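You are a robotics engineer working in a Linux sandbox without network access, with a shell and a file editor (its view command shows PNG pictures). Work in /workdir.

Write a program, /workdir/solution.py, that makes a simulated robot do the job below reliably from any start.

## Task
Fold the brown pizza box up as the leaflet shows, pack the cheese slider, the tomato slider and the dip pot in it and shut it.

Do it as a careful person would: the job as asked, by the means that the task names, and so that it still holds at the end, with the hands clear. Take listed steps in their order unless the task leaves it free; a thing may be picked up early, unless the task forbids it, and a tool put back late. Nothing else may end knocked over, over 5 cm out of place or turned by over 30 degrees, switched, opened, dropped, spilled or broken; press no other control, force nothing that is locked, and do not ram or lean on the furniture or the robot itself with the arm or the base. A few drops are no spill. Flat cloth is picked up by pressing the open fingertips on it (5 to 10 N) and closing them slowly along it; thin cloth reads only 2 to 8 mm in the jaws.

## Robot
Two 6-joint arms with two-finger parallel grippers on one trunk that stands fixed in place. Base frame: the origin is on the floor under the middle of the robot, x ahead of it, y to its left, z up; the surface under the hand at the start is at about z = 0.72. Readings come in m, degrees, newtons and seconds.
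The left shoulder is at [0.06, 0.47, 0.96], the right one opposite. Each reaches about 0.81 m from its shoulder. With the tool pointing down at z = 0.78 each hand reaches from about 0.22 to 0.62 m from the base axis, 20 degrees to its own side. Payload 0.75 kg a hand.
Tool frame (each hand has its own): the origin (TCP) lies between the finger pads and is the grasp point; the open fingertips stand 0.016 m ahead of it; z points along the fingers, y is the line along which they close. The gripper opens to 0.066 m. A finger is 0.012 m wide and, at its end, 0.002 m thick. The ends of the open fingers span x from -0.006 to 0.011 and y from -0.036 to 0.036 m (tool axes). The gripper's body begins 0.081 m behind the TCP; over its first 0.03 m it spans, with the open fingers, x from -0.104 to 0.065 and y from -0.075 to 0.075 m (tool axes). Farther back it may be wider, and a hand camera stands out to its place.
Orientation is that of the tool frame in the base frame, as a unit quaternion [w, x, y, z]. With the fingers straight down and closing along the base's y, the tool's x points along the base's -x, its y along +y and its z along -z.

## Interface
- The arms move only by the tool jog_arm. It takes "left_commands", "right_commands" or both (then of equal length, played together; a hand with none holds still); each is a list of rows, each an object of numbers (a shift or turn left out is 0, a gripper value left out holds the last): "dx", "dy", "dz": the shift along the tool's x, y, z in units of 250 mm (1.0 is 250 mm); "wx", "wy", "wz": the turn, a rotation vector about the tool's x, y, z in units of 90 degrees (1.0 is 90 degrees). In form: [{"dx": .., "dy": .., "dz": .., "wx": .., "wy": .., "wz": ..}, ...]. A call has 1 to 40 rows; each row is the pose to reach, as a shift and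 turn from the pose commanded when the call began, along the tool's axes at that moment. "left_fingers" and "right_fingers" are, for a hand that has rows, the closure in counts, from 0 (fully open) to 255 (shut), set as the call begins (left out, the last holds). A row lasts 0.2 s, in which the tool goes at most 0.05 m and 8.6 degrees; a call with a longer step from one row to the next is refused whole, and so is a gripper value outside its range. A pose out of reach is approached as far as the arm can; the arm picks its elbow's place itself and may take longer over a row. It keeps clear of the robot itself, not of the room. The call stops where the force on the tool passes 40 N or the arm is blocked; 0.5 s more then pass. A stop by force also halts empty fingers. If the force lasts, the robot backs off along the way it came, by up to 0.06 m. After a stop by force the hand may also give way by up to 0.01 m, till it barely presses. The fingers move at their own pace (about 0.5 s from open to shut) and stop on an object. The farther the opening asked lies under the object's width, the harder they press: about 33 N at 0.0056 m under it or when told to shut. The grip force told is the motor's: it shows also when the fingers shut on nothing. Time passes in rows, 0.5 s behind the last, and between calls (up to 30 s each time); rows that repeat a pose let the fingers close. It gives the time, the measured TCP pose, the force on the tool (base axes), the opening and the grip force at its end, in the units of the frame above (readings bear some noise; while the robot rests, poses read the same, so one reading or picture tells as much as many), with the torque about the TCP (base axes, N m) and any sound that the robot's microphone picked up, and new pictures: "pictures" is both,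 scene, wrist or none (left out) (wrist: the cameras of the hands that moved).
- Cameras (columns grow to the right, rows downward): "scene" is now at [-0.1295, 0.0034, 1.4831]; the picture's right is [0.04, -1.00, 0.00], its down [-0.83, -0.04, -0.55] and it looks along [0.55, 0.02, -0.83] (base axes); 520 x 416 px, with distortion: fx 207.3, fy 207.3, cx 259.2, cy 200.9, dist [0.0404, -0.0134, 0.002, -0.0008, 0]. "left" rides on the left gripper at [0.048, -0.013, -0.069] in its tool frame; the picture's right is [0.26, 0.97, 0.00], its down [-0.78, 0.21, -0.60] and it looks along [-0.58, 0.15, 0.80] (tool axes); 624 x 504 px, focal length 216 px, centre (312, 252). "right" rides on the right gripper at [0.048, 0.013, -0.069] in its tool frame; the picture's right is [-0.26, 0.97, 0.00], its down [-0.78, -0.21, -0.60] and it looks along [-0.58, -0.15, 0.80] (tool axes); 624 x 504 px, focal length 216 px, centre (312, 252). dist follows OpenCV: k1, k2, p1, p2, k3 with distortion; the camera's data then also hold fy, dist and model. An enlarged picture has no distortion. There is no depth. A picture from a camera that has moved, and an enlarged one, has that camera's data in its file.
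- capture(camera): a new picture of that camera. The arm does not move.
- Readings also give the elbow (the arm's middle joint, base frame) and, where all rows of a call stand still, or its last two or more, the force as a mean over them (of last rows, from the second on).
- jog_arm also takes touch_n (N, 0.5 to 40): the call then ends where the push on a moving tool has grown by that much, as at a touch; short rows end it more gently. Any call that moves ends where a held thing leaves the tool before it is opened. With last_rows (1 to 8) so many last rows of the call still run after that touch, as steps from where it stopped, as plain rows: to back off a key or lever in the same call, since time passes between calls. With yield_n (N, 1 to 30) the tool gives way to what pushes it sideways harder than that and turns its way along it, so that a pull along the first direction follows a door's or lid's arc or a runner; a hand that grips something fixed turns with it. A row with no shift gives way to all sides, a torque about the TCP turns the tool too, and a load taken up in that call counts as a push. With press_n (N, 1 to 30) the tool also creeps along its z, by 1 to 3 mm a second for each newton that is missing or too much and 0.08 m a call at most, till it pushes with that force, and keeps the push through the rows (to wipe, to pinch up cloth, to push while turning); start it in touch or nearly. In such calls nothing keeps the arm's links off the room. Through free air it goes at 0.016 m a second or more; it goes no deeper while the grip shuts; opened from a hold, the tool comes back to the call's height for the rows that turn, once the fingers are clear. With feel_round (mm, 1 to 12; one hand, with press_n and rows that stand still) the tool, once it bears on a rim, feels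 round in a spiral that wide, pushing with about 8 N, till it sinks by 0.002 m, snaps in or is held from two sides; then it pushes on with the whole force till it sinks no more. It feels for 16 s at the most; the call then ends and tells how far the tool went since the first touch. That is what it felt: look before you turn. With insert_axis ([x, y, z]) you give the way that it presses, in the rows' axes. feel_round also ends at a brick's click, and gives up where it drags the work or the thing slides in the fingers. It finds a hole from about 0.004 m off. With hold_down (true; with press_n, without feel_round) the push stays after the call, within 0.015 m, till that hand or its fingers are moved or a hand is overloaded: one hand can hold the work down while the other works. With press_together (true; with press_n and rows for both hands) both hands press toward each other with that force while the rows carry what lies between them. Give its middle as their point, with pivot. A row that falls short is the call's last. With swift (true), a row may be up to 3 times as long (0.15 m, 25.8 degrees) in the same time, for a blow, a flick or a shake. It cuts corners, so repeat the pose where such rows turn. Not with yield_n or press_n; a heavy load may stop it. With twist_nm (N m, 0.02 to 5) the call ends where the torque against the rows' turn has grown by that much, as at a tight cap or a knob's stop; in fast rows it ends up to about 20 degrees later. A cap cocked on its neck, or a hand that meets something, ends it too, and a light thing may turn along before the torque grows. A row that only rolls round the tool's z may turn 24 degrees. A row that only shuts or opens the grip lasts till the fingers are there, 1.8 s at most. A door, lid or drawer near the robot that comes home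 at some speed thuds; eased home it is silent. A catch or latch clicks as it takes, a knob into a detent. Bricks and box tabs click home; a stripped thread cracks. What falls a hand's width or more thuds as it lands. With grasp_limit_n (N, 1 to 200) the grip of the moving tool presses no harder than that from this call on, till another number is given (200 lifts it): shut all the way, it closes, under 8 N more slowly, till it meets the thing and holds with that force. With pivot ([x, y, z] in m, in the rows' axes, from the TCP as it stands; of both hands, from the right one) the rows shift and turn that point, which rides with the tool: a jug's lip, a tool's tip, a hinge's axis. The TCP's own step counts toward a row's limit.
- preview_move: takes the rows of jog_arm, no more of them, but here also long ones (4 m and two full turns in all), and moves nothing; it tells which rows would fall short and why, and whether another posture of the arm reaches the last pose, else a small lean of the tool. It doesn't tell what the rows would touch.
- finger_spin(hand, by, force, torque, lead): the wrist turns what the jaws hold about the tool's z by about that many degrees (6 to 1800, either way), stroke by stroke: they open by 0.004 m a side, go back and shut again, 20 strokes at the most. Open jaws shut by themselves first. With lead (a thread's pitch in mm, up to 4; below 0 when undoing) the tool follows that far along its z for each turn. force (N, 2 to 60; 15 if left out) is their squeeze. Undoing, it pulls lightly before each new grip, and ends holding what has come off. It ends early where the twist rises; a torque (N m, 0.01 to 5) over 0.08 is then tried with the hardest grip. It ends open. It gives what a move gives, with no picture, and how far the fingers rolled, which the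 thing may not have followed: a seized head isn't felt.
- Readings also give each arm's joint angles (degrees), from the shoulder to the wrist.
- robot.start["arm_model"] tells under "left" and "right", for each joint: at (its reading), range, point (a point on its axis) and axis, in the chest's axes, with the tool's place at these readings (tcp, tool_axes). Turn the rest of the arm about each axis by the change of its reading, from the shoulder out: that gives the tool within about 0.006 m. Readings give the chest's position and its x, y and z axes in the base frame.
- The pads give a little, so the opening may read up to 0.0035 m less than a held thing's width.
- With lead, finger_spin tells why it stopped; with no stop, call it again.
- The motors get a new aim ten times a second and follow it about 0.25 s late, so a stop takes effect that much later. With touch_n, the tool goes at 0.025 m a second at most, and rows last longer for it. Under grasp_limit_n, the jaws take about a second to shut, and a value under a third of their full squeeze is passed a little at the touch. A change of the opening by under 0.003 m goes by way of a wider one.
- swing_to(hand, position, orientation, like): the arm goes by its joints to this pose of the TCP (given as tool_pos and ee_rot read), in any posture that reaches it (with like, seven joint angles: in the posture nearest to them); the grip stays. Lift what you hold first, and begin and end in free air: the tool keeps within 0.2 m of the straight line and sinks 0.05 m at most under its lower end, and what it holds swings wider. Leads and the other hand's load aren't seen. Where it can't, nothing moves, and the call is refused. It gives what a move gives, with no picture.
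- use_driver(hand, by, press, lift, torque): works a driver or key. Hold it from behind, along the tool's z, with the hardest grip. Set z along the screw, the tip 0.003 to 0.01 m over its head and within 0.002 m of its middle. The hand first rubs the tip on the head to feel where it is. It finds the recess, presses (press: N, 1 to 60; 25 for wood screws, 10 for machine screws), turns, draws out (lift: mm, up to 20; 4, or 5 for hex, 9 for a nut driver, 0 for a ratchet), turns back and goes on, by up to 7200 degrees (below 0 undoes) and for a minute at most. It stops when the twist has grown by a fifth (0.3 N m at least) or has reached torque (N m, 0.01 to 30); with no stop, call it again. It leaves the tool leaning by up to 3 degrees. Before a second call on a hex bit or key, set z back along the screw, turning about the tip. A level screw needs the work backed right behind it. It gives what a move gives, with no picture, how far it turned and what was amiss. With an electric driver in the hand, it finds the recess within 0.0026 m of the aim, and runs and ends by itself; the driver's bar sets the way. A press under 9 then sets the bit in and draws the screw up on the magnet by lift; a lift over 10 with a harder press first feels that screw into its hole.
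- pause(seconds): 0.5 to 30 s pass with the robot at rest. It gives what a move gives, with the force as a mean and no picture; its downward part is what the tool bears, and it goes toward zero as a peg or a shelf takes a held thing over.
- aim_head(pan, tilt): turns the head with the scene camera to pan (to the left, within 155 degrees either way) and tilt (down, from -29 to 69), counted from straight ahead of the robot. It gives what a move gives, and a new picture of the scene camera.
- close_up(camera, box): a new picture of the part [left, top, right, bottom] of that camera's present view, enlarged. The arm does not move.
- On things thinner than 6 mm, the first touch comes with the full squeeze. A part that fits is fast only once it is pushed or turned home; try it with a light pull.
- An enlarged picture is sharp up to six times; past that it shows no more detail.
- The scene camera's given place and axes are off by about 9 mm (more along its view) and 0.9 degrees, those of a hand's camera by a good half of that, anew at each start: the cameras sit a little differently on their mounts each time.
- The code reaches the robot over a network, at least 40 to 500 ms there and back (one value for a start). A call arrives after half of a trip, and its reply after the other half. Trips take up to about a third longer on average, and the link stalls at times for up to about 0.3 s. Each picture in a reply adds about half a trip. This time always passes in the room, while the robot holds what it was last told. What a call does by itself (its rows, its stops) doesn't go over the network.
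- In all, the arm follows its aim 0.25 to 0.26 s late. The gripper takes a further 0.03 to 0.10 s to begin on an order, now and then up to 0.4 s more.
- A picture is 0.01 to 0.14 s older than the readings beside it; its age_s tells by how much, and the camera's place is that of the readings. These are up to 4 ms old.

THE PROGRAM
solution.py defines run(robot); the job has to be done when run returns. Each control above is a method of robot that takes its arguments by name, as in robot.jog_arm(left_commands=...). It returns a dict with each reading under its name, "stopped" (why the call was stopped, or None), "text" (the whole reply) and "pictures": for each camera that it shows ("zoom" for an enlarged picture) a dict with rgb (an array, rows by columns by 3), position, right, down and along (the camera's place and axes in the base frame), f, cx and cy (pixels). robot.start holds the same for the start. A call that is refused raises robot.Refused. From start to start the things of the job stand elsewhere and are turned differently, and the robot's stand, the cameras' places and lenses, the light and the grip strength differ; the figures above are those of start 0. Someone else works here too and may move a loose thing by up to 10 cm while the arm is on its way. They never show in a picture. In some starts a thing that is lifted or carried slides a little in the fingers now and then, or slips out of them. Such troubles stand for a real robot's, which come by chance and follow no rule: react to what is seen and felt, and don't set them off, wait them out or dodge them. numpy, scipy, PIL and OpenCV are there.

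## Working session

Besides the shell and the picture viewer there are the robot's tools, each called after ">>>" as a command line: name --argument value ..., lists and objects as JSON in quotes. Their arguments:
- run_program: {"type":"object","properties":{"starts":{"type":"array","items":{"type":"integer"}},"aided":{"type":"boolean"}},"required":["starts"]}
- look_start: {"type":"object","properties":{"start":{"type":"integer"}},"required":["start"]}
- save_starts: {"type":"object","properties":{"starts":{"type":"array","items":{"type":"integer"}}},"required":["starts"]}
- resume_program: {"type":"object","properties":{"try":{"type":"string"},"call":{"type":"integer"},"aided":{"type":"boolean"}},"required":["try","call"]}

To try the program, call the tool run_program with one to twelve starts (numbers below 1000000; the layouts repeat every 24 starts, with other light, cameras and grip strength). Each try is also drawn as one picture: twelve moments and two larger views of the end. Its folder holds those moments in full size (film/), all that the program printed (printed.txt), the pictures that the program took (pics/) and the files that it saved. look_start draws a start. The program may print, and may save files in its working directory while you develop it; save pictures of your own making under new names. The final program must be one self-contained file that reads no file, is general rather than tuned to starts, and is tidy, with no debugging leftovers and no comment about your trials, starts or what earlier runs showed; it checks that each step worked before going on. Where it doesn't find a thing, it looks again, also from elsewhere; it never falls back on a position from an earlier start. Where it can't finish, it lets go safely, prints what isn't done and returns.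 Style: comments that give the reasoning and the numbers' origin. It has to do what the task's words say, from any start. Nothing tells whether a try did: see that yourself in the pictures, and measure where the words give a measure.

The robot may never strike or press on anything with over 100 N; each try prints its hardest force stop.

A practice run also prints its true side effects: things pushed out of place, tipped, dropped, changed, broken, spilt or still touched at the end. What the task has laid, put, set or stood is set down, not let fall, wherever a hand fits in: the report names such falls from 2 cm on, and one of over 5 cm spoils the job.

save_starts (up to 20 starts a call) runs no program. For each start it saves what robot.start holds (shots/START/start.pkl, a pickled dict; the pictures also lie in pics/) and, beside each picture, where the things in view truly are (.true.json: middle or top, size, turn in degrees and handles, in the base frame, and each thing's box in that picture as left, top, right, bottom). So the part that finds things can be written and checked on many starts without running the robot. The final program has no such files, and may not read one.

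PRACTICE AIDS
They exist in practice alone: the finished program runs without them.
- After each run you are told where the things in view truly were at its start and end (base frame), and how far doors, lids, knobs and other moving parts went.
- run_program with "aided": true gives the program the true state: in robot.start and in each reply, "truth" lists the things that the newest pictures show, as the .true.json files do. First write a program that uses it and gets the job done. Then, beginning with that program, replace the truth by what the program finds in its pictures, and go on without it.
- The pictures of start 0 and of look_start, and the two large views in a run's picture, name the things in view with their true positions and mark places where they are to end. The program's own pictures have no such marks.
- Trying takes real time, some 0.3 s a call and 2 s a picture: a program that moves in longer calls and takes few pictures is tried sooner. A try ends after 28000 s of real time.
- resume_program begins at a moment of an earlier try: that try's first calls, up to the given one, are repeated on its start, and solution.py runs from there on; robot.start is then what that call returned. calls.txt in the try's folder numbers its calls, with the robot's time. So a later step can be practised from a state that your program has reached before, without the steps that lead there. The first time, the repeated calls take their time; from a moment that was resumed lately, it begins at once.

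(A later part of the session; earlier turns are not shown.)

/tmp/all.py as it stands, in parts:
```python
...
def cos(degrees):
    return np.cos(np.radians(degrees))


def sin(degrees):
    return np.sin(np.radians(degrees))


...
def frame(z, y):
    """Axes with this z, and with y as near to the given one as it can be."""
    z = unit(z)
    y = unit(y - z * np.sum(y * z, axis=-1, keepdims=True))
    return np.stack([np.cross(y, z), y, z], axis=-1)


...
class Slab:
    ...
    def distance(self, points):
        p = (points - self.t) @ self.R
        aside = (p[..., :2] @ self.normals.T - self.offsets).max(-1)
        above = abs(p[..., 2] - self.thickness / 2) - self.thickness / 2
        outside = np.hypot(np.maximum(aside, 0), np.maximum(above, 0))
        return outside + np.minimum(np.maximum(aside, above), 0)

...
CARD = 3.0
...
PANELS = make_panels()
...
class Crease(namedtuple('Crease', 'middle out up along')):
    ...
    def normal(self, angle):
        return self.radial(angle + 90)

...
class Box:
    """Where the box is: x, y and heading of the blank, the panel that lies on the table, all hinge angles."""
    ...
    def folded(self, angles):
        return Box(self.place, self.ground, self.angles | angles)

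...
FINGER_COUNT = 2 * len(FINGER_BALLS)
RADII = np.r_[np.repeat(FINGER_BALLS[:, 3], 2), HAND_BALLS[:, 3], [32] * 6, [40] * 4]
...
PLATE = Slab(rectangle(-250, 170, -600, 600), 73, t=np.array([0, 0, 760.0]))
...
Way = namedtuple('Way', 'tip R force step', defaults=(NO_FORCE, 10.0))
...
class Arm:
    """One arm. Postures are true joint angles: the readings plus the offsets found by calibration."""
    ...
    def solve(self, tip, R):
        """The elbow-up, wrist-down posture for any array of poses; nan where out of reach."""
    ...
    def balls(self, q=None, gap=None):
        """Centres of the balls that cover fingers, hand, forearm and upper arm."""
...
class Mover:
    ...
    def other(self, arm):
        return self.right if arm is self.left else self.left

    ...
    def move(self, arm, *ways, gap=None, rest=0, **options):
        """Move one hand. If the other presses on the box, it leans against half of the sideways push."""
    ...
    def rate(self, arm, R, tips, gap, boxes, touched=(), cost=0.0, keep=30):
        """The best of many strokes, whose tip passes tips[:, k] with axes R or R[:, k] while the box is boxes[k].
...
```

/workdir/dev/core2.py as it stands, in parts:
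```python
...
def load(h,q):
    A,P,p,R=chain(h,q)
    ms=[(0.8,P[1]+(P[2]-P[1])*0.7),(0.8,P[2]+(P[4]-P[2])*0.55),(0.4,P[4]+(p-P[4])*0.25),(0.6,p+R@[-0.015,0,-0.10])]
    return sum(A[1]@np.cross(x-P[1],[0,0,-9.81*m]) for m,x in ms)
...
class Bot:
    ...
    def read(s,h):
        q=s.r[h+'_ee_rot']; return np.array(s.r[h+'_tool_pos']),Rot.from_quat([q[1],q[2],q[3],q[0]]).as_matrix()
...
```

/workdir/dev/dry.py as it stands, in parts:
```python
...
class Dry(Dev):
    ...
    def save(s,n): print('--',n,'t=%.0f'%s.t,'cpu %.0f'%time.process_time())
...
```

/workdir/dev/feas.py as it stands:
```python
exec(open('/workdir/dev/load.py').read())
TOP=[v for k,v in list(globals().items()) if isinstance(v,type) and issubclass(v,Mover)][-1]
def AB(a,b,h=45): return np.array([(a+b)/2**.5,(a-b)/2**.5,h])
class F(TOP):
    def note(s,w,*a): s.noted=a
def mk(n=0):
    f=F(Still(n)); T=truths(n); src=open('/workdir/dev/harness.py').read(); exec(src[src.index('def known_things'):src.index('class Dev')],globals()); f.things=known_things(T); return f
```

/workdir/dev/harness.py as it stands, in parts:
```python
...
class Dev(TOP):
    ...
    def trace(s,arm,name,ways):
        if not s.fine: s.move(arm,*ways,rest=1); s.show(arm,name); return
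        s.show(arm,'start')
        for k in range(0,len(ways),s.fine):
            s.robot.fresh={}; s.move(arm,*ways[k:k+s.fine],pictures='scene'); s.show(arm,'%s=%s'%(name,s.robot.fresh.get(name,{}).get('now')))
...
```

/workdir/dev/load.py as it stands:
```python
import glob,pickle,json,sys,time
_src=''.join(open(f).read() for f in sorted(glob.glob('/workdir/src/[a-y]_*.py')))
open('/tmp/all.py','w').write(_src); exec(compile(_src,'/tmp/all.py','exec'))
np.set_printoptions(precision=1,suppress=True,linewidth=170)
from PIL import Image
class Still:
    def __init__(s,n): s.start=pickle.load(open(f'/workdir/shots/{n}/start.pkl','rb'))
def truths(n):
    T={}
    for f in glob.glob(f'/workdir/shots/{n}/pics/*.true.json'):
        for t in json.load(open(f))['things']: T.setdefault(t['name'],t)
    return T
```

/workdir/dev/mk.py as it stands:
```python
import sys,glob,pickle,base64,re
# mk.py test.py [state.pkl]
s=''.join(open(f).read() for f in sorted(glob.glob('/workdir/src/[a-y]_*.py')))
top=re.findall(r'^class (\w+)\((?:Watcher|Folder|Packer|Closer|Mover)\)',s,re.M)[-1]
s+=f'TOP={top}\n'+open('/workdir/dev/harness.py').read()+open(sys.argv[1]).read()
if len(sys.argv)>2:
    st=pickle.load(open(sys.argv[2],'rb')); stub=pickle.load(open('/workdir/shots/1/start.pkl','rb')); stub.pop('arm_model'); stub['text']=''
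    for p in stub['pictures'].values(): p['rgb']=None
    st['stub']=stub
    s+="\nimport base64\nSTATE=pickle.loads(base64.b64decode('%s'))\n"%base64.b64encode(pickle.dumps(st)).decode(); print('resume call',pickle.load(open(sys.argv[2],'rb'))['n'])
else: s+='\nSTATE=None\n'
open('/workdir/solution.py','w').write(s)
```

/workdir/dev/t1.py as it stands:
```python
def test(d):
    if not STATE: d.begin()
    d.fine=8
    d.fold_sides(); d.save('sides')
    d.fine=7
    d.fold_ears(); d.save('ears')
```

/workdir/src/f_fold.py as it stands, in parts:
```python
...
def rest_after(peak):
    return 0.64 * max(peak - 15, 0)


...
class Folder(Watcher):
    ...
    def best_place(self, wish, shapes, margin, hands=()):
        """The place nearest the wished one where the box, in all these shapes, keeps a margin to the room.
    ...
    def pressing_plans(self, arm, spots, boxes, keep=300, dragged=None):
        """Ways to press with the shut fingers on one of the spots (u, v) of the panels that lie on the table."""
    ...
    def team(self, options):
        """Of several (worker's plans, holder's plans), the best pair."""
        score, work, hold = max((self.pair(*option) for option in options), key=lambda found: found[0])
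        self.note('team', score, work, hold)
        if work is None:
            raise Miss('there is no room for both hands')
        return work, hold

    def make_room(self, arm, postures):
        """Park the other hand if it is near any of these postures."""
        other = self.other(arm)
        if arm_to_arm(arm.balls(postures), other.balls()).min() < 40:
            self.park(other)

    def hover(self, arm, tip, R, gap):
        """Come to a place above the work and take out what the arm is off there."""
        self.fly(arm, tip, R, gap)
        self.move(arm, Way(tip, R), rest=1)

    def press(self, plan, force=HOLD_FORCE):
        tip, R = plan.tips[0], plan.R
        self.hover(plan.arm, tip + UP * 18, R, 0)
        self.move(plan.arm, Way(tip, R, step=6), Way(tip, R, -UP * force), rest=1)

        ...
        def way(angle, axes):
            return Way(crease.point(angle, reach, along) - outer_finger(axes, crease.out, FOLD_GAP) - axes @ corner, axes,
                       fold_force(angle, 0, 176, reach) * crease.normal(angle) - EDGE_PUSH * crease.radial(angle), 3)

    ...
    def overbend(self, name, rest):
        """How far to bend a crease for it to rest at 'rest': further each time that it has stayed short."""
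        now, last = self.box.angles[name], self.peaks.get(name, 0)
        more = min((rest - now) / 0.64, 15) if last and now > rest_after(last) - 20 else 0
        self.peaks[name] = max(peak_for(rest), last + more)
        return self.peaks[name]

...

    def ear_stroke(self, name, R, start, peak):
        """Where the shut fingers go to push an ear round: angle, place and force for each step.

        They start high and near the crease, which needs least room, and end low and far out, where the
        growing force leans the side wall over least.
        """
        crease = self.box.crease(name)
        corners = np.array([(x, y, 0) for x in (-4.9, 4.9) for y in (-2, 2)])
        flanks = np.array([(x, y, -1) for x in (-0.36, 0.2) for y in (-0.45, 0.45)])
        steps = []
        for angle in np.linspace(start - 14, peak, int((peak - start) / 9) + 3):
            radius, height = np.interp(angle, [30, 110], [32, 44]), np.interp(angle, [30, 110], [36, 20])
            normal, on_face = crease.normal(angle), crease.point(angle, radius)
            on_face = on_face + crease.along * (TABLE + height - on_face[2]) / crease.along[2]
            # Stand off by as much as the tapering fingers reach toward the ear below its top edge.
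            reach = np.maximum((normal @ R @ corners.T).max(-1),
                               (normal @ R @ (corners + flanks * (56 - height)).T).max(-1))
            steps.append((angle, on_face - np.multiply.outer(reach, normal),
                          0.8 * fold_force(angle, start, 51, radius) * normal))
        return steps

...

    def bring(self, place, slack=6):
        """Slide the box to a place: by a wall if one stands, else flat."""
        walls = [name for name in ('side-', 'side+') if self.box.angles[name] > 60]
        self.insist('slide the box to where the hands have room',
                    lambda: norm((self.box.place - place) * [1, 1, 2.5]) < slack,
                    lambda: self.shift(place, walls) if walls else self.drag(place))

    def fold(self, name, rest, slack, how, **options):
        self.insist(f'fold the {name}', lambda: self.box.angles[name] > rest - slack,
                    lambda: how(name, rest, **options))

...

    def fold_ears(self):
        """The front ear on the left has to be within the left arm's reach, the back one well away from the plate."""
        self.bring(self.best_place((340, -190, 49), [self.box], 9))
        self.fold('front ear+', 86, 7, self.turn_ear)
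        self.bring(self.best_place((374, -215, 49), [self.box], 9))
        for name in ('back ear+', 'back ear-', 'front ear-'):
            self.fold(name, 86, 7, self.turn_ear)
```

>>> resume_program --try "029_start1" --call 97 --aided true

```text
start 1: the program ran to its end; ended at 607 s after 178 calls; force stops 2, the hardest at 51 N; side effects: none; picture: runs/030_start1/film.png
truly, at the start (base frame, m): brown pizza box middle [0.288, -0.219, 0.721], turned 149.0 degrees; cheese slider middle [0.539, 0.097, 0.745], turned 143.0 degrees; brown pizza box inside top [0.287, -0.221, 0.723], turned 149.0 degrees; tomato slider middle [0.487, 0.027, 0.745], turned -177.0 degrees; dip pot middle [0.592, 0.168, 0.738], turned 143.0 degrees; brown pizza box front wall middle [0.35, -0.118, 0.721], turned to -0.0 degrees (shut 90.0, open 0.0); brown pizza box left front ear middle [0.455, -0.184, 0.721], turned to -0.0 degrees (shut 90.0, open 0.0); brown pizza box left side middle [0.394, -0.284, 0.721], turned to 0.0 degrees (shut 90.0, open 0.0); brown pizza box wall top middle [0.366, -0.091, 0.721], turned to -0.0 degrees (shut 90.0, open 0.0); brown pizza box inner wall middle [0.382, -0.065, 0.721], turned to -0.0 degrees (shut 90.0, open 0.0); brown pizza box right front ear middle [0.243, -0.055, 0.721], turned to -0.0 degrees (shut 90.0, open 0.0); order tray middle [0.539, 0.097, 0.724], turned 143.0 degrees; brown pizza box back wall middle [0.226, -0.321, 0.721], turned to -0.0 degrees (shut 90.0, open 0.0); brown pizza box right side middle [0.182, -0.155, 0.721], turned to 0.0 degrees (shut 90.0, open 0.0); brown pizza box left back ear middle [0.333, -0.384, 0.721], turned to 0.0 degrees (shut 90.0, open 0.0); pizza box leaflet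 middle [0.407, -0.51, 0.853], turned -131.0 degrees
truly, at the end (base frame, m): brown pizza box middle [0.304, -0.151, 0.722], turned 109.0 degrees; cheese slider middle [0.551, 0.11, 0.745], turned 144.0 degrees; brown pizza box inside top [0.302, -0.152, 0.723], turned 109.0 degrees; tomato slider middle [0.499, 0.039, 0.745], turned -176.0 degrees; brown pizza box left back ear middle [0.224, -0.283, 0.749], turned to 0.7 degrees (shut 90.0, open 0.0); brown pizza box right front ear middle [0.364, -0.052, 0.755], turned to 87.9 degrees (shut 90.0, open 0.0); brown pizza box left side middle [0.336, -0.246, 0.749], turned to 83.3 degrees (shut 90.0, open 0.0); brown pizza box front wall middle [0.417, -0.113, 0.722], turned to -0.2 degrees (shut 90.0, open 0.0); brown pizza box wall top middle [0.446, -0.103, 0.722], turned to 1.3 degrees (shut 90.0, open 0.0); brown pizza box back wall middle [0.191, -0.19, 0.722], turned to -0.0 degrees (shut 90.0, open 0.0); brown pizza box right side middle [0.27, -0.054, 0.748], turned to 76.3 degrees (shut 90.0, open 0.0); brown pizza box inner wall middle [0.475, -0.093, 0.722], turned to -0.1 degrees (shut 90.0, open 0.0); brown pizza box left lid wing middle [0.116, -0.335, 0.722], turned to 0.2 degrees (shut 90.0, open 0.0); brown pizza box right back ear middle [0.191, -0.111, 0.755], turned to 79.1 degrees (shut 90.0, open 0.0); brown pizza box lid middle [0.083, -0.227, 0.721], turned to 0.0 degrees (shut 90.0, open 0.0); brown pizza box left front ear middle [0.447, -0.208, 0.749], turned to -1.2 degrees (shut 90.0, open 0.0)
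truly, parts that move: brown pizza box front wall turns from 90 (shut) to 0 (open) degrees: -0 at the start, -1.7 to 1.1 on the way, -0.2 at the end; brown pizza box left front ear turns from 90 (shut) to 0 (open) degrees: -0 at the start, -9.3 to -0 on the way, -1.2 at the end; brown pizza box left side turns from 90 (shut) to 0 (open) degrees: 0 at the start, 0 to 140.6 on the way, 83.3 at the end; brown pizza box wall top turns from 90 (shut) to 0 (open) degrees: -0 at the start, -0.5 to 2 on the way, 1.3 at the end; brown pizza box inner wall turns from 90 (shut) to 0 (open) degrees: -0 at the start, -0.1 to 0.6 on the way, -0.1 at the end; brown pizza box right front ear turns from 90 (shut) to 0 (open) degrees: -0 at the start, -8.3 to 164.7 on the way, 87.9 at the end; brown pizza box back wall turns from 90 (shut) to 0 (open) degrees: -0 at the start, -5.3 to 0.5 on the way, -0 at the end; brown pizza box right side turns from 90 (shut) to 0 (open) degrees: 0 at the start, 0 to 138.8 on the way, 76.3 at the end
Failed to fold the back ear+ (stopped in row 10 (right hand): the force on the tool passed its limit at 43 N (the readings are from after the stop); the commanded pose is now the measured one), looking again.
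Failed to fold the back ear- (stopped in row 7 (right hand): the force on the tool passed its limit at 51 N (the readings are from after the stop); the commanded pose is now the measured one), looking again.
```

```bash
cd /workdir; cat $(ls -d runs/*|tail -1)/log.txt | cut -c1-190
```

```text
107    T look [ 362.7 -212.3   42.3]  S-=83
107 team 79 apart 33: l 21 at [ 35. 140.] z [-0.25, -0.25] q [-70.  63.  49.   7.  61.  53.] | r 28 at [ 35. -44.] z [0.04, 0.15] q [ 30.  38. 100.  13.  42.  53.]
113   start l tip [ 40.9 131.9   3.6] err [-3.1 -1.6 -0.1] ff [-0.  -9.5 -5. ] F [ 2.4 19.9  6.5] gap 41.6 grip 4.6
114   side+=13.0 l tip [ 37.4 129.9  16.3] err [-2.4  0.9 -7.5] ff [ 0.  -9.4 -2. ] F [-1.9  3.7 -7.1] gap 40.8 grip 3.0
115   side+=27.3 l tip [ 37.8 125.3  28.9] err [-1.9  1.3 -5.3] ff [-0.  -9.  -3.6] F [-1.  10.9 -2.2] gap 41.3 grip 4.4
119   start l tip [ 37.6 129.3   6.7] err [ 2.6 -1.5  0.1] ff [-0.  -6.  -5.6] F [0.7 9.9 6.4] gap 40.3 grip 1.6
120   side+=34.4 l tip [ 37.6 119.9  28.4] err [ 2.6  6.1 -7.2] ff [-0.  -2.9  0.3] F [ 4.7 18.2  1.9] gap 41.3 grip 5.0
121   side+=90.9 l tip [35.9 78.3 50.9] err [ 0.9  0.3 -2.1] ff [ 0.  -3.9 -0.2] F [-1.8 -6.  -2.1] gap 40.6 grip 1.8
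122   side+=137.2 l tip [35.6 52.  42.3] err [ 0.6  2.4 -1.4] ff [ 0.  -3.6 -4. ] F [ 1.3 12.7  8.2] gap 40.3 grip 1.6
128    T look [ 363.7 -212.3   42.3]  BE+=-1 FE+=-1 S+=82 S-=83
128 STATE sides t=294
139    T look [ 355.5 -192.9   48.7]  BE+=-1 FE+=-1 S+=82 S-=82
139 team 81 apart 40: l 20 at [116. 123.] z [-0.28, -0.39] q [-57.  42.  88. -24.  24.  34.] | r 31 at [ -0. -40.] z [0.07, 0.05] q [ 35.  34. 108.   7.  35.  46.]
144   start l tip [116.7 121.5  85.5] err [ 1.  -1.   1.1] ff [0. 0. 0.] F [-1.   1.   1.2] gap 0.0 grip 26.0
145   front ear+=23.7 l tip [122.9  86.3  28.7] err [ 4.7  2.  -4.8] ff [-0.5 -0.6  0.1] F [ 3.5 11.6  2.3] gap 0.0 grip 25.6
146   front ear+=63.2 l tip [111.7  51.3  18.9] err [19.5 -2.2 -2.7] ff [-1.2  0.3 -0. ] F [13.  22.7 10. ] gap 0.0 grip 26.3
147   front ear+=111.2 l tip [83.5 47.3 20.2] err [19.7 -6.6 -2.7] ff [-0.8  1.4 -0.2] F [7.6 6.9 4. ] gap 0.0 grip 26.0
152    T look [ 358.1 -200.3   48.3]  BE+=-1 FE+=59 S+=82 S-=82
152 team 84 apart 38: l 22 at [120.  84.] z [-0.27, -0.34] q [-55.  51.  70. -17.  37.   3.] | r 32 at [ -0. -40.] z [0.04, -0.02] q [ 36.  34. 108.  -1.  35.  47.]
157   start l tip [119.1  82.9  80.3] err [-0.8 -0.9 -1.8] ff [0. 0. 0.] F [-3.  -7.1 -2.1] gap 0.0 grip 26.2
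158   front ear+=101.0 l tip [89.8 56.9 24.5] err [-4.3  1.1  1.8] ff [-1.   0.1 -0. ] F [3.7 7.9 2.4] gap 0.0 grip 25.7
159   front ear+=149.2 l tip [54.4 59.5 23.8] err [-8.   3.3  1.2] ff [-0.8  1.4 -0.2] F [-0.5 -6.1 -0.9] gap 0.0 grip 25.6
164    T look [ 358.1 -200.3   48.3]  BE+=-1 FE+=79 S+=72 S-=82
164 team 84 apart 62: l 22 at [119.  77.] z [-0.16, -0.38] q [-58.  52.  68.  -4.  35.  17.] | r 31 at [-40. -40.] z [0.08, 0.09] q [ 31.  30. 118.  12.  30.  71.]
169   start l tip [118.9  76.4  75.5] err [-0.1 -0.5 -1.5] ff [0. 0. 0.] F [-0.1 -3.5  0.8] gap 0.0 grip 26.1
170   front ear+=128.6 l tip [79.5 54.  22.4] err [-3.3 -0.1  0.3] ff [-0.9  0.4 -0.1] F [4.1 8.5 1.3] gap 0.0 grip 25.9
171   front ear+=164.7 l tip [46.5 69.1 24.4] err [-8.1  3.8 -2.2] ff [-0.6  1.6 -0.5] F [-2.9 -9.4 -2.7] gap 0.0 grip 25.0
176    T look [ 358.5 -200.    48.3]  BE+=-1 FE+=88 S+=68 S-=82
187    T look [ 366.1 -206.8   46.3]  BE+=-1 FE+=88 S+=68 S-=82
187 team 69 apart 41: r 13 at [-112.  143.] z [-0.24, 0.39] q [ 49.  28. 122.  33.  49.  44.] | l 26 at [140.  75.] z [-0.2, -0.46] q [-54.  55.  70. -15.  26.  67.]
193   start r tip [-113.6  142.1   76. ] err [-1.1 -0.8 -1.1] ff [0. 0. 0.] F [ 3.9  0.4 -2.3] gap 0.0 grip 25.8
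194   back ear+=22.3 r tip [-121.9  111.7   35.6] err [10.3  5.   9.2] ff [ 0.5 -0.6  0.2] F [ 6.1  5.  13.7] gap 0.0 grip 25.8
195 | stopped in row 10 (right hand): the force on the tool passed its limit at 43 N (the readings are from after the stop); the commanded pose is now the measured one
195 miss fold the back ear+ stopped in row 10 (right hand): the force on the tool passed its limit at 43 N (the readings are from after the stop); the commanded pose is now the measured one
199    T look [ 384.4 -206.4   50.9]  BE+=37 FE+=88 S+=83
199 team 84 apart 35: r 26 at [-127.  111.] z [-0.07, 0.38] q [ 40.  22. 131.  33.  41. -38.] | l 28 at [140.  75.] z [-0.07, -0.42] q [-57.  57.  64.   6.  34.  55.]
204   start r tip [-129.6  110.5   83.3] err [-2.5 -0.1 -0.1] ff [0. 0. 0.] F [-0.9  1.4 -2. ] gap 0.0 grip 0.1
205   back ear+=76.4 r tip [-120.3   65.5   27. ] err [ 0.4 -1.2  1.1] ff [ 1.1 -0.2  0. ] F [-3.2  1.8  2.6] gap 0.0 grip 0.1
206   back ear+=140.4 r tip [-62.9  63.2  22.2] err [0.1 3.  1. ] ff [ 1.   1.2 -0.2] F [-4.9 -0.3  2.4] gap 0.0 grip 0.0
207   back ear+=149.0 r tip [-55.9  71.8  21.9] err [-0.1  4.7  0.9] ff [ 0.8  1.4 -0.2] F [-3.9  0.5  1.6] gap 0.0 grip 0.1
212    T look [ 384.4 -207.    50.8]  BE+=80 FE+=88 S+=76 WT=1
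212 team 65 apart 76: r 10 at [-115. -125.] z [-0.32, -0.04] q [  22.   33.  105.  -13.   58. -119.] | l 25 at [140.  75.] z [-0.23, -0.23] q [-53.  63.  50. -13.  52.  42.]
217   start r tip [-114.7 -125.3   83.1] err [ 0.5 -0.4 -1. ] ff [0. 0. 0.] F [ 3.9 -1.8 -1.4] gap 0.0 grip 0.0
218   back ear-=6.4 r tip [-126.7  -99.7   32.8] err [ 3.5 -1.6  1.2] ff [0.5 0.6 0.1] F [ 4.6 -4.5 -1.7] gap 0.0 grip 0.2
219   back ear-=0.0 r tip [-105.6  -58.8   24.5] err [ 2.4 -9.2  2.3] ff [ 1.2 -0.3 -0. ] F [-3.6 -2.1  2.6] gap 0.0 grip 0.1
220   back ear-=-1.3 r tip [-62.  -68.9  23.2] err [ -1.2 -10.2   1. ] ff [ 0.8 -1.4 -0.2] F [-3.9 -0.9  3.8] gap 0.0 grip 0.1
225    T look [ 367.9 -200.3   44.8]  BE+=80 BE-=1 FE+=88 S+=76 S-=83 WT=1
225 team 86 apart 81: r 29 at [-115. -127.] z [0.03, -0.02] q [ 18.  20. 127.   0.  31. -83.] | l 27 at [175.  75.] z [-0.03, -0.35] q [-53.  58.  61.   1.  41.  78.]
230   start r tip [-116.3 -126.9   83.1] err [-1.4  0.4 -0.7] ff [0. 0. 0.] F [-3.   1.7  1.2] gap 0.0 grip 0.0
231   back ear-=12.0 r tip [-121.4  -95.1   32.3] err [ 3.7 -4.1 -0. ] ff [0.5 0.6 0.1] F [ 2.3 -3.  -1. ] gap 0.0 grip 0.0
232   back ear-=1.2 r tip [-97.3 -58.2  22.2] err [ 1.4 -6.9  0.5] ff [ 1.2 -0.3 -0. ] F [-4.2 -2.   2.9] gap 0.0 grip 0.1
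233   back ear-=1.2 r tip [-60.8 -66.8  20.4] err [-1.1 -6.4 -1.2] ff [ 0.8 -1.4 -0.2] F [-4.7  0.4  1.3] gap 0.0 grip 0.1
238    T look [ 342.8 -186.5   36.8]  BE+=79 BE-=2 FE+=88 S+=76 S-=83
238 team 83 apart 66: r 28 at [-115. -129.] z [0.03, -0.15] q [ 29.  16. 136. -20.  26. -41.] | l 25 at [140.  75.] z [-0.08, -0.31] q [-54.  59.  57.  -6.  46. -14.]
243   start r tip [-114.8 -128.3   83.4] err [-0.2  1.  -0.2] ff [0. 0. 0.] F [ 4.2 -0.6 -1.6] gap 0.0 grip 0.1
244   back ear-=10.2 r tip [-124.3  -94.    33.2] err [ 1.8 -2.   1. ] ff [0.5 0.6 0.1] F [ 1.6 -2.1  2.6] gap 0.0 grip 0.1
245   back ear-=-3.6 r tip [-105.5  -63.2   21.4] err [ -7.2 -11.8  -0.3] ff [ 1.2 -0.3 -0. ] F [-10.7  -7.6   8.8] gap 0.0 grip 0.0
246   back ear-=-1.0 r tip [-58.6 -73.4  21.9] err [-1.5 -8.6  0.8] ff [ 0.8 -1.4 -0.2] F [-5.2 -2.7  3.9] gap 0.0 grip 0.0
251    T look [ 325.  -178.6   30.3]  BE+=79 BE-=1 FE+=88 S+=76 S-=83 WT=1
251 team 84 apart 126: r 28 at [-116. -121.] z [-0.06, 0.11] q [ 25.  16. 137.  11.  33. -17.] | l 27 at [115.  75.] z [-0.3, -0.52] q [-50.  55.  74. -49.  30.  -0.]
256   start r tip [-117.1 -121.5   84.3] err [-0.7 -0.6 -0.3] ff [0. 0. 0.] F [-2.2  1.  -0.5] gap 0.0 grip 0.1
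257   back ear-=5.7 r tip [-121.6  -94.1   34.9] err [ 5.1 -1.3  2.7] ff [0.5 0.6 0.1] F [ 2.1 -2.   2.8] gap 0.0 grip 0.0
258 | stopped in row 7 (right hand): the force on the tool passed its limit at 51 N (the readings are from after the stop); the commanded pose is now the measured one
258 miss fold the back ear- stopped in row 7 (right hand): the force on the tool passed its limit at 51 N (the readings are from after the stop); the commanded pose is now the measured one
262    T look [ 314.6 -167.2   26.6]  BE+=79 BE-=2 FE+=88 S+=76 S-=83 WT=1
262 team 79 apart 68: r 22 at [-117. -118.] z [-0.05, 0.18] q [ 27.  14. 141.  21.  30. -29.] | l 27 at [140.  75.] z [0.02, -0.31] q [-55.  57.  61.  -2.  44.  65.]
267   start r tip [-118.1 -118.7   83.8] err [-1.1 -0.2 -1.1] ff [0. 0. 0.] F [-0.7  0.6 -2.8] gap 0.0 grip 0.0
268   back ear-=7.1 r tip [-123.8  -92.    34. ] err [ 2.1 -0.3  1.8] ff [0.5 0.6 0.1] F [ 1.  -2.1  3.1] gap 0.0 grip 0.1
269   back ear-=8.1 r tip [-111.   -58.6   23.2] err [-7.5 -8.5  1.3] ff [ 1.2 -0.3 -0. ] F [-10.1 -10.2   9.6] gap 0.0 grip 0.0
270   back ear-=-2.2 r tip [-69.2 -59.1  22.3] err [-4.9 -6.5 -0.2] ff [ 0.8 -1.4 -0.2] F [-5.9 -2.5  4.5] gap 0.0 grip 0.1
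275    T look [ 305.1 -145.3   19.2]  BE+=79 BE-=1 FE+=88 FE-=-1 S+=76 S-=83 WT=1
275 Traceback (most recent call last):
  File "solution.py", line 1318, in run
    try: test(d)
         ~~~~^^^
  File "solution.py", line 1327, in test
    d.fold_ears(); d.save('ears')
    ~~~~~~~~~~~^^
  File "solution.py", line 1215, in fold_ears
    self.fold(name, 86, 7, self.turn_ear)
    ~~~~~~~~~^^^^^^^^^^^^^^^^^^^^^^^^^^^^
  File "solution.py", line 1200, in fold
    self.insist(f'fold the {name}', lambda: self.box.angles[name] > rest - slack,
    ~~~~~~~~~~~^^^^^^^^^^^^^^^^^^^^^^^^^^^^^^^^^^^^^^^^^^^^^^^^^^^^^^^^^^^^^^^^^^
                lambda: how(name, rest, **options))
                ^^^^^^^^^^^^^^^^^^^^^^^^^^^^^^^^^^^
  File "solution.py", line 919, in insist
    raise GiveUp(f'could not {what}')
<run_path>.GiveUp: could not fold the back ear-

275 END t=604
```

```bash
cd /workdir; ls runs/030*/pics | grep png | tr '\n' ' '; cat > /tmp/p.py <<'E'
exec(open('/workdir/dev/load.py').read())
R=pickle.load(open('runs/030_start1/rec.pkl','rb')); A={h:Arm(h) for h in('left','right')}
boxes={194:Box((366.1,-206.8,46.3),angles={'side+':68,'side-':82,'front ear+':88,'back ear+':22}),146:Box((355.5,-192.9,48.7),angles={'side+':82,'side-':82,'front ear+':63}),257:Box((325,-178.6,30.3),angles={'side+':76,'side-':83,'front ear+':88,'back ear+':79})}
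for n,h,q,m,sl,F,f,sent,off in R:
    if n in(145,146,147,194,195,257,258):
        a=A[h]
        if F[2]<-10: continue
        for tag,qq in(('aim',q),('got',m)):
            b=a.balls(qq,0); d=PLATE.distance(b)-RADII; i=d.argmin(); print(n,h,tag,'q',np.degrees(qq).round(),'plate: ball',i,b[i].round(),'d %.0f'%d[i],'F',f)
E
python3 /tmp/p.py
```

```text
138_left.png 139_right.png 141_zoom.png 149_scene.png 150_scene.png 155_scene.png 156_scene.png 157_scene.png 162_left.png 163_right.png 164_zoom.png 174_left.png 175_right.png 176_zoom.png 183_scene.png 184_scene.png 185_scene.png 188_left.png 189_right.png 190_zoom.png 196_scene.png 197_scene.png 200_left.png 201_right.png 202_zoom.png 208_scene.png 209_scene.png 212_left.png 213_right.png 214_zoom.png 224_left.png 225_right.png 226_zoom.png 234_scene.png 235_scene.png 237_left.png 238_right.png 239_zoom.png 245_scene.png 246_scene.png 247_scene.png 250_left.png 251_right.png 252_zoom.png 258_scene.png 259_scene.png 260_scene.png 263_left.png 264_right.png 265_zoom.png 271_scene.png 272_scene.png 273_scene.png 276_left.png 277_right.png 278_zoom.png 284_scene.png 285_scene.png 286_scene.png 289_left.png 290_right.png 291_zoom.png 297_scene.png 298_scene.png 300_left.png 301_right.png 302_zoom.png 308_scene.png 309_scene.png 310_scene.png 313_left.png 314_right.png 315_zoom.png 145 left aim q [-56.  48.  77. -21.  30.  31.] plate: ball 18 [301. -15. 843.] d 115 F [-6.4 10.3  2.3]
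145 left got q [-55.  49.  76. -20.  31.  31.] plate: ball 18 [303. -12. 839.] d 117 F [-6.4 10.3  2.3]
146 left aim q [-57.  57.  62. -16.  35.  25.] plate: ball 18 [307. -55. 831.] d 121 F [-8.5 24.8 10. ]
146 left got q [-56.  57.  62. -15.  37.  24.] plate: ball 42 [ 124.  376. 1006.] d 133 F [-8.5 24.8 10. ]
147 left aim q [-60.  58.  58. -14.  37.  20.] plate: ball 18 [288. -76. 833.] d 102 F [-0.2 10.3  4. ]
147 left got q [-59.  59.  58. -13.  37.  20.] plate: ball 18 [305. -68. 830.] d 119 F [-0.2 10.3  4. ]
194 right aim q [ 43.  26. 127.  31.  48.  38.] plate: ball 25 [ 196. -234.  857.] d 21 F [ 0.6  7.9 13.7]
194 right got q [ 43.  25. 126.  31.  48.  38.] plate: ball 25 [ 198. -227.  866.] d 29 F [ 0.6  7.9 13.7]
195 right aim q [ 37.  28. 121.  26.  56.  36.] plate: ball 25 [ 231. -249.  864.] d 53 F [ 2.6 -0.6  3.6]
195 right got q [ 37.  28. 121.  26.  56.  36.] plate: ball 25 [ 231. -249.  864.] d 53 F [ 2.6 -0.6  3.6]
195 left aim q [-54.  55.  70. -15.  26.  68.] plate: ball 42 [ 126.  380. 1010.] d 137 F [-0.3  3.   1.4]
195 left got q [-54.  55.  70. -15.  26.  68.] plate: ball 42 [ 126.  380. 1010.] d 137 F [-0.3  3.   1.4]
257 right aim q [ 30.  15. 139.  13.  30. -13.] plate: ball 24 [ 225. -345.  854.] d 44 F [ 2.8 -0.7  2.8]
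257 right got q [ 30.  15. 138.  13.  31. -12.] plate: ball 24 [ 229. -343.  857.] d 48 F [ 2.8 -0.7  2.8]
258 right aim q [ 34.  18. 136.  12.  33.  -7.] plate: ball 24 [ 226. -324.  851.] d 44 F [ 0.8 -2.3  6.4]
258 right got q [ 34.  18. 136.  12.  33.  -7.] plate: ball 24 [ 226. -324.  851.] d 44 F [ 0.8 -2.3  6.4]
258 left aim q [-50.  55.  74. -49.  30.   1.] plate: ball 42 [ 132.  384. 1009.] d 136 F [0.8 1.2 3.7]
258 left got q [-50.  55.  74. -49.  30.   1.] plate: ball 42 [ 132.  384. 1009.] d 136 F [0.8 1.2 3.7]
```

```bash
cd /workdir; python3 - <<'E'
from PIL import Image,ImageDraw
import json,glob
fs=['183','184','185','234','235','258','259','297','298']
M=Image.new('RGB',(1260,1050))
for k,f in enumerate(fs):
    im=Image.open(f'runs/030_start1/pics/{f}_scene.png').crop((262,150,382,250)).resize((420,350),Image.BICUBIC); ImageDraw.Draw(im).text((3,3),f,fill=(255,0,255)); M.paste(im,(k%3*420,k//3*350))
M.save('/tmp/m.png')
E
ls runs/030_start1/pics | grep -c true; ls runs/030_start1/film; grep -n "^19[3-6]\|^25[6-9]" runs/030_start1/calls.txt | cut -c1-200
```

```text
0
00_113s.png
01_146s.png
02_211s.png
03_259s.png
04_277s.png
05_340s.png
06_386s.png
07_462s.png
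08_492s.png
09_542s.png
10_597s.png
11_607s.png
193:193 433.9 s jog_arm
194:194 437.1 s jog_arm
195:195 440.4 s jog_arm
196:196 442.9 s jog_arm
256:256 567.0 s jog_arm
257:257 570.3 s jog_arm
258:258 573.0 s jog_arm
259:259 575.6 s jog_arm
```

View /tmp/m.png

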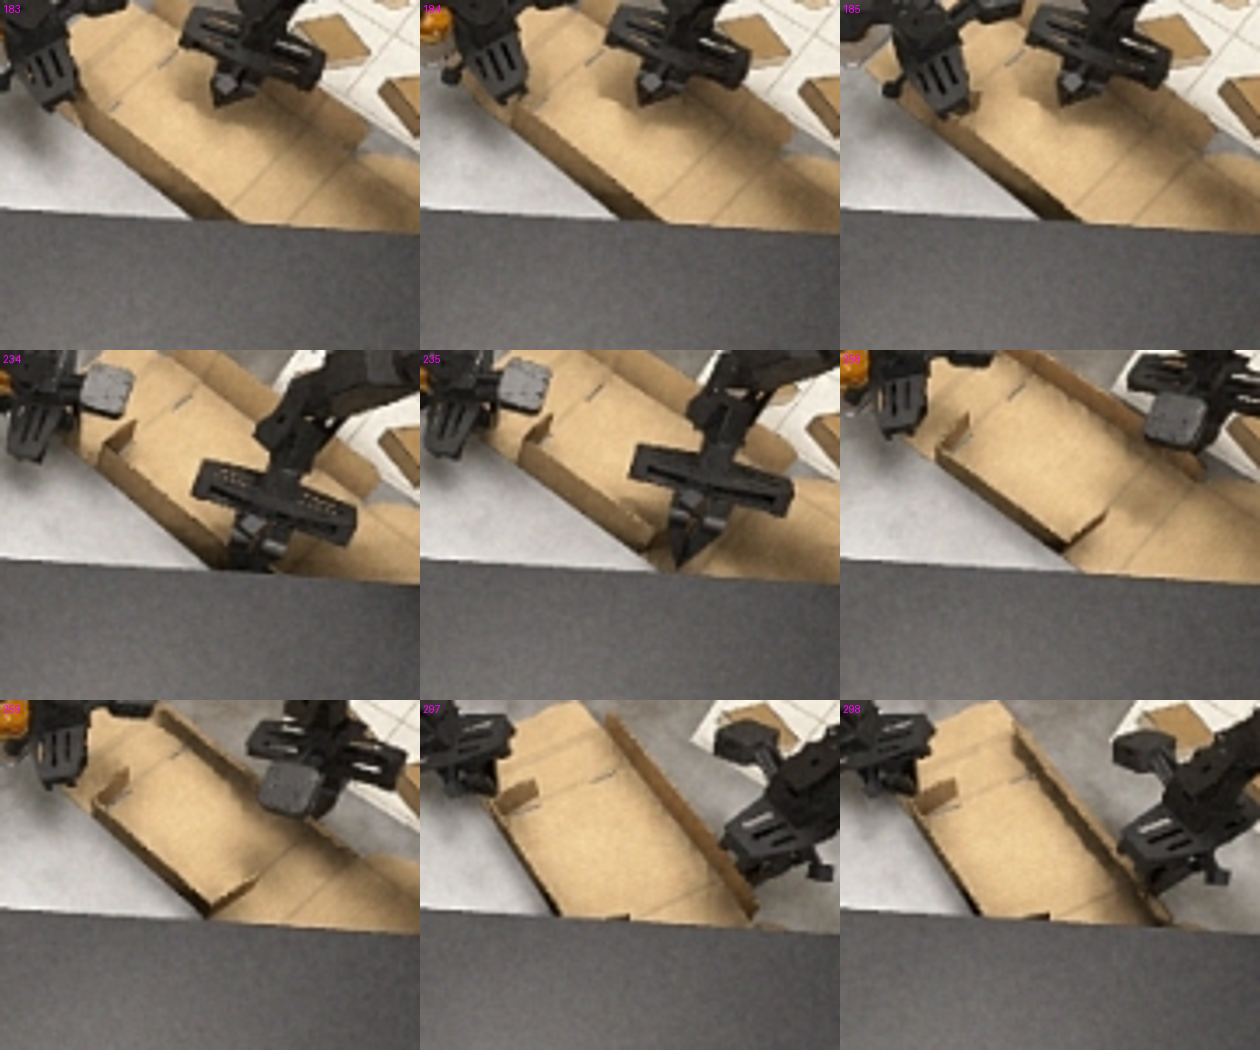

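```bash
cd /workdir; python3 - <<'E'
s=open('src/f_fold.py').read()
i=s.index("    def ear_stroke("); j=s.index("    def bring(")
s=s[:i]+'''    def ear_way(self, name, angle, lean, flip):
        """The jaws on an ear at this angle, 20 mm down from its top, the wrist leaning toward its crease."""
        crease = self.box.crease(name)
        up, radial = crease.along * np.sign(crease.along[2]), crease.radial(angle)
        z = np.multiply.outer(sin(lean), radial) - np.multiply.outer(cos(lean), up)
        return Way(crease.middle + radial * 43 + up * 5.6, frame(z, np.multiply.outer(flip, crease.normal(angle))))

    def turn_ear(self, name, rest):
        """Pinch an ear and roll the hand about its crease. A mere push would lean the softer side wall over."""
        box, start, peak = self.box, self.box.angles[name], self.overbend(name, rest)
        lean, flip = np.tile(np.arange(-15, 28, 3.0), 2), np.repeat([1, -1], 15)
        angles = np.linspace(start, peak, 7)
        ways = [self.ear_way(name, angle, lean, flip) for angle in angles]
        tips = np.broadcast_to([way.tip for way in ways], (len(lean), len(ways), 3))
        boxes = [box.folded({name: angle}) for angle in angles]
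        u, v = np.sign(PANELS[name].hinge)
        spots = [(a, b) for a in (-40, 0, 40, 75, 115, 140, 170, 192) for b in (-40, 0, 40, 80)
                 if np.hypot(a - 75 * u, b - 70 * v) > 125]
        work, hold = self.team([(self.rate(arm, np.stack([way.R for way in ways], 1), tips, CARD, boxes,
                                           [name, PANELS[name].parent], abs(lean) / 5),
                                 self.pressing_plans(self.other(arm), spots, boxes[::3])) for arm in self.arms])
        arm, grip = work.arm, (lean[work.index], flip[work.index])
        self.make_room(hold.arm, hold.q)
        self.press(hold)
        first = self.ear_way(name, start, *grip)
        self.hover(arm, first.tip - first.R[:, 2] * 38, first.R, 28)
        self.move(arm, first)
        self.move(arm, gap=1, rest=2)
        self.trace(arm, name, [self.ear_way(name, angle, *grip) for angle in np.arange(peak, start, -5.9)[::-1]])
        self.box = box.folded({name: rest_after(peak)})
        self.move(arm, *[self.ear_way(name, angle, *grip) for angle in np.arange(peak, rest_after(peak), -5.9)[1:]])
        self.move(arm, gap=26, rest=2)

'''+s[j:]
i=s.index("    def fold_ears(")
s=s[:i]+'''    def fold_ears(self):
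        """Once the ear next to the robot's plate is in, the box can come nearer to the left arm."""
        self.fold('back ear+', 86, 8, self.turn_ear)
        self.bring(self.best_place((305, -160, 47), [self.box], 12))
        for name in ('front ear+', 'front ear-', 'back ear-'):
            self.fold(name, 86, 8, self.turn_ear)
'''
open('src/f_fold.py','w').write(s)
E
python3 dev/mk.py dev/t1.py; python3 dev/dry.py 20 11 1 10 | grep -v "^team.*at \[ *-\?[0-9]*\. *-\?1[34]0\.\]" | cut -c1-170
```

```text
== layout 20
-- cal t=64 cpu 1
-- sides t=180 cpu 5
team none
miss fold the back ear+ there is no room for both hands
Failed to fold the back ear+ (there is no room for both hands), looking again.
team none
miss fold the back ear+ there is no room for both hands
Failed to fold the back ear+ (there is no room for both hands), looking again.
team none
miss fold the back ear+ there is no room for both hands
Failed to fold the back ear+ (there is no room for both hands), looking again.
team none
miss fold the back ear+ there is no room for both hands
Failed to fold the back ear+ (there is no room for both hands), looking again.
team none
miss fold the back ear+ there is no room for both hands
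Failed to fold the back ear+ (there is no room for both hands), looking again.
GIVEUP could not fold the back ear+
== layout 11
-- cal t=57 cpu 6
team 81 apart 31: l 22 at [ 35. 141.] z [-0.24, -0.35] q [ -71.   58.   59.   12.   50. -134.] | r 29 at [ 15. -58.] z [-0.1, -0.13] q [ 36.  39.  98. -11.  48.  56.]
-- sides t=175 cpu 11
team none
miss fold the back ear+ there is no room for both hands
Failed to fold the back ear+ (there is no room for both hands), looking again.
team none
miss fold the back ear+ there is no room for both hands
Failed to fold the back ear+ (there is no room for both hands), looking again.
team none
miss fold the back ear+ there is no room for both hands
Failed to fold the back ear+ (there is no room for both hands), looking again.
team none
miss fold the back ear+ there is no room for both hands
Failed to fold the back ear+ (there is no room for both hands), looking again.
team none
miss fold the back ear+ there is no room for both hands
Failed to fold the back ear+ (there is no room for both hands), looking again.
GIVEUP could not fold the back ear+
== layout 1
-- cal t=55 cpu 12
team 89 apart 140: l 29 at [175.  75.] z [-0.25, -0.22] q [-61.  47.  82. -12.  32.  97.] | r 30 at [-75. -80.] z [-0.11, 0.0] q [ 32.  26. 127.  -5.  33.  -5.]
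-- sides t=168 cpu 16
team none
miss fold the back ear+ there is no room for both hands
Failed to fold the back ear+ (there is no room for both hands), looking again.
team none
miss fold the back ear+ there is no room for both hands
Failed to fold the back ear+ (there is no room for both hands), looking again.
team none
miss fold the back ear+ there is no room for both hands
Failed to fold the back ear+ (there is no room for both hands), looking again.
team none
miss fold the back ear+ there is no room for both hands
Failed to fold the back ear+ (there is no room for both hands), looking again.
team none
miss fold the back ear+ there is no room for both hands
Failed to fold the back ear+ (there is no room for both hands), looking again.
GIVEUP could not fold the back ear+
== layout 10
-- cal t=64 cpu 17
-- sides t=184 cpu 21
team none
miss fold the back ear+ there is no room for both hands
Failed to fold the back ear+ (there is no room for both hands), looking again.
team none
miss fold the back ear+ there is no room for both hands
Failed to fold the back ear+ (there is no room for both hands), looking again.
team none
miss fold the back ear+ there is no room for both hands
Failed to fold the back ear+ (there is no room for both hands), looking again.
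team none
miss fold the back ear+ there is no room for both hands
Failed to fold the back ear+ (there is no room for both hands), looking again.
team none
miss fold the back ear+ there is no room for both hands
Failed to fold the back ear+ (there is no room for both hands), looking again.
GIVEUP could not fold the back ear+
```

```bash
cd /workdir; cat >> dev/feas.py <<'E'
def why(f,arm,tips,R,gap,boxes,touched=()):
    q=arm.solve(np.array(tips),np.array(R)); o=[]
    for k,(qq,b) in enumerate(zip(q,boxes)):
        if not np.isfinite(qq).all(): o.append('unreach'); continue
        B=arm.balls(qq,gap); d={n:s.distance(B)-RADII for n,s in dict(f.things,plate=PLATE).items()}
        for n,s in b.slabs.items(): x=s.distance(B)-RADII; x[:FINGER_COUNT]+=999 if n in touched else 10; x[:2]=999; d[n]=x
        n=min(d,key=lambda n:d[n].min()); o.append(f"q{np.degrees(qq[[1,3,4,5]]).round().astype(int).tolist()} {n}#{d[n].argmin()}:{d[n].min():.0f}")
    return ' | '.join(o)
E
cat > /tmp/p.py <<'E'
exec(open('/workdir/dev/feas.py').read())
f=mk(20); f.box=Box((365,-230,42),angles={'side+':82,'side-':82}); name='back ear+'
A=np.linspace(0,149,5)
for flip in(1,-1):
  for lean in(-15.,0.,15.,27.):
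    W=[f.ear_way(name,a,np.array(lean),np.array(flip)) for a in A]
    print(flip,lean,why(f,f.right,[w.tip for w in W],[w.R for w in W],3,[f.box.folded({name:a}) for a in A],[name,'side+']))
for sp in[(115,80),(140,80),(170,80),(192,80),(192,40),(170,40),(75,40)]:
    P=f.pressing_plans(f.left,[sp],[f.box]); print(sp,len(P),P and round(P[0].score))
E
python3 /tmp/p.py
```

```text
1 -15.0 q[12, -54, 17, -102] plate#9:-20 | q[10, -6, 10, 159] plate#12:-2 | q[14, 15, 25, 93] plate#18:22 | q[21, 9, 41, 63] plate#25:57 | q[28, 2, 53, 38] side+#17:54
1 0.0 q[15, -14, 31, -145] plate#11:-10 | q[14, -15, 31, 172] plate#18:3 | q[16, -14, 33, 130] plate#18:13 | q[19, -13, 36, 90] plate#25:30 | q[23, -12, 39, 54] plate#24:32
1 15.0 q[22, -3, 49, -158] plate#18:-6 | q[22, -15, 50, 175] plate#18:-4 | q[22, -27, 47, 148] plate#18:1 | q[21, -37, 39, 119] plate#25:6 | q[20, -41, 30, 87] plate#24:7
1 27.0 q[29, 1, 62, -162] plate#12:-2 | q[29, -15, 64, 176] plate#18:-14 | q[28, -32, 58, 155] plate#18:-10 | q[25, -50, 47, 137] plate#25:-6 | q[21, -71, 31, 121] plate#24:-7
-1 -15.0 q[12, -52, 18, 75] plate#10:-17 | q[10, -7, 11, -20] plate#23:1 | q[14, 15, 25, -85] plate#17:19 | q[21, 10, 41, -116] plate#28:49 | q[28, 2, 53, -141] plate#28:49
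-1 0.0 q[16, -14, 32, 34] plate#10:-2 | q[15, -15, 32, -8] plate#17:1 | q[16, -14, 34, -49] plate#17:8 | q[19, -13, 36, -88] plate#28:16 | q[22, -13, 38, -125] plate#28:19
-1 15.0 q[23, -4, 49, 22] plate#23:-4 | q[23, -15, 50, -5] plate#17:-10 | q[23, -27, 47, -32] plate#28:-9 | q[22, -37, 39, -59] plate#28:-16 | q[20, -42, 29, -91] plate#28:-11
-1 27.0 q[30, 0, 63, 18] plate#23:-3 | q[31, -15, 64, -4] plate#17:-16 | q[29, -31, 58, -24] plate#17:-21 | q[26, -50, 47, -42] plate#28:-46 | q[22, -72, 31, -57] plate#28:-40
(115, 80) 1 -18
(140, 80) 43 7
(170, 80) 125 25
(192, 80) 142 15
(192, 40) 52 13
(170, 40) 45 18
(75, 40) 3 -17
```

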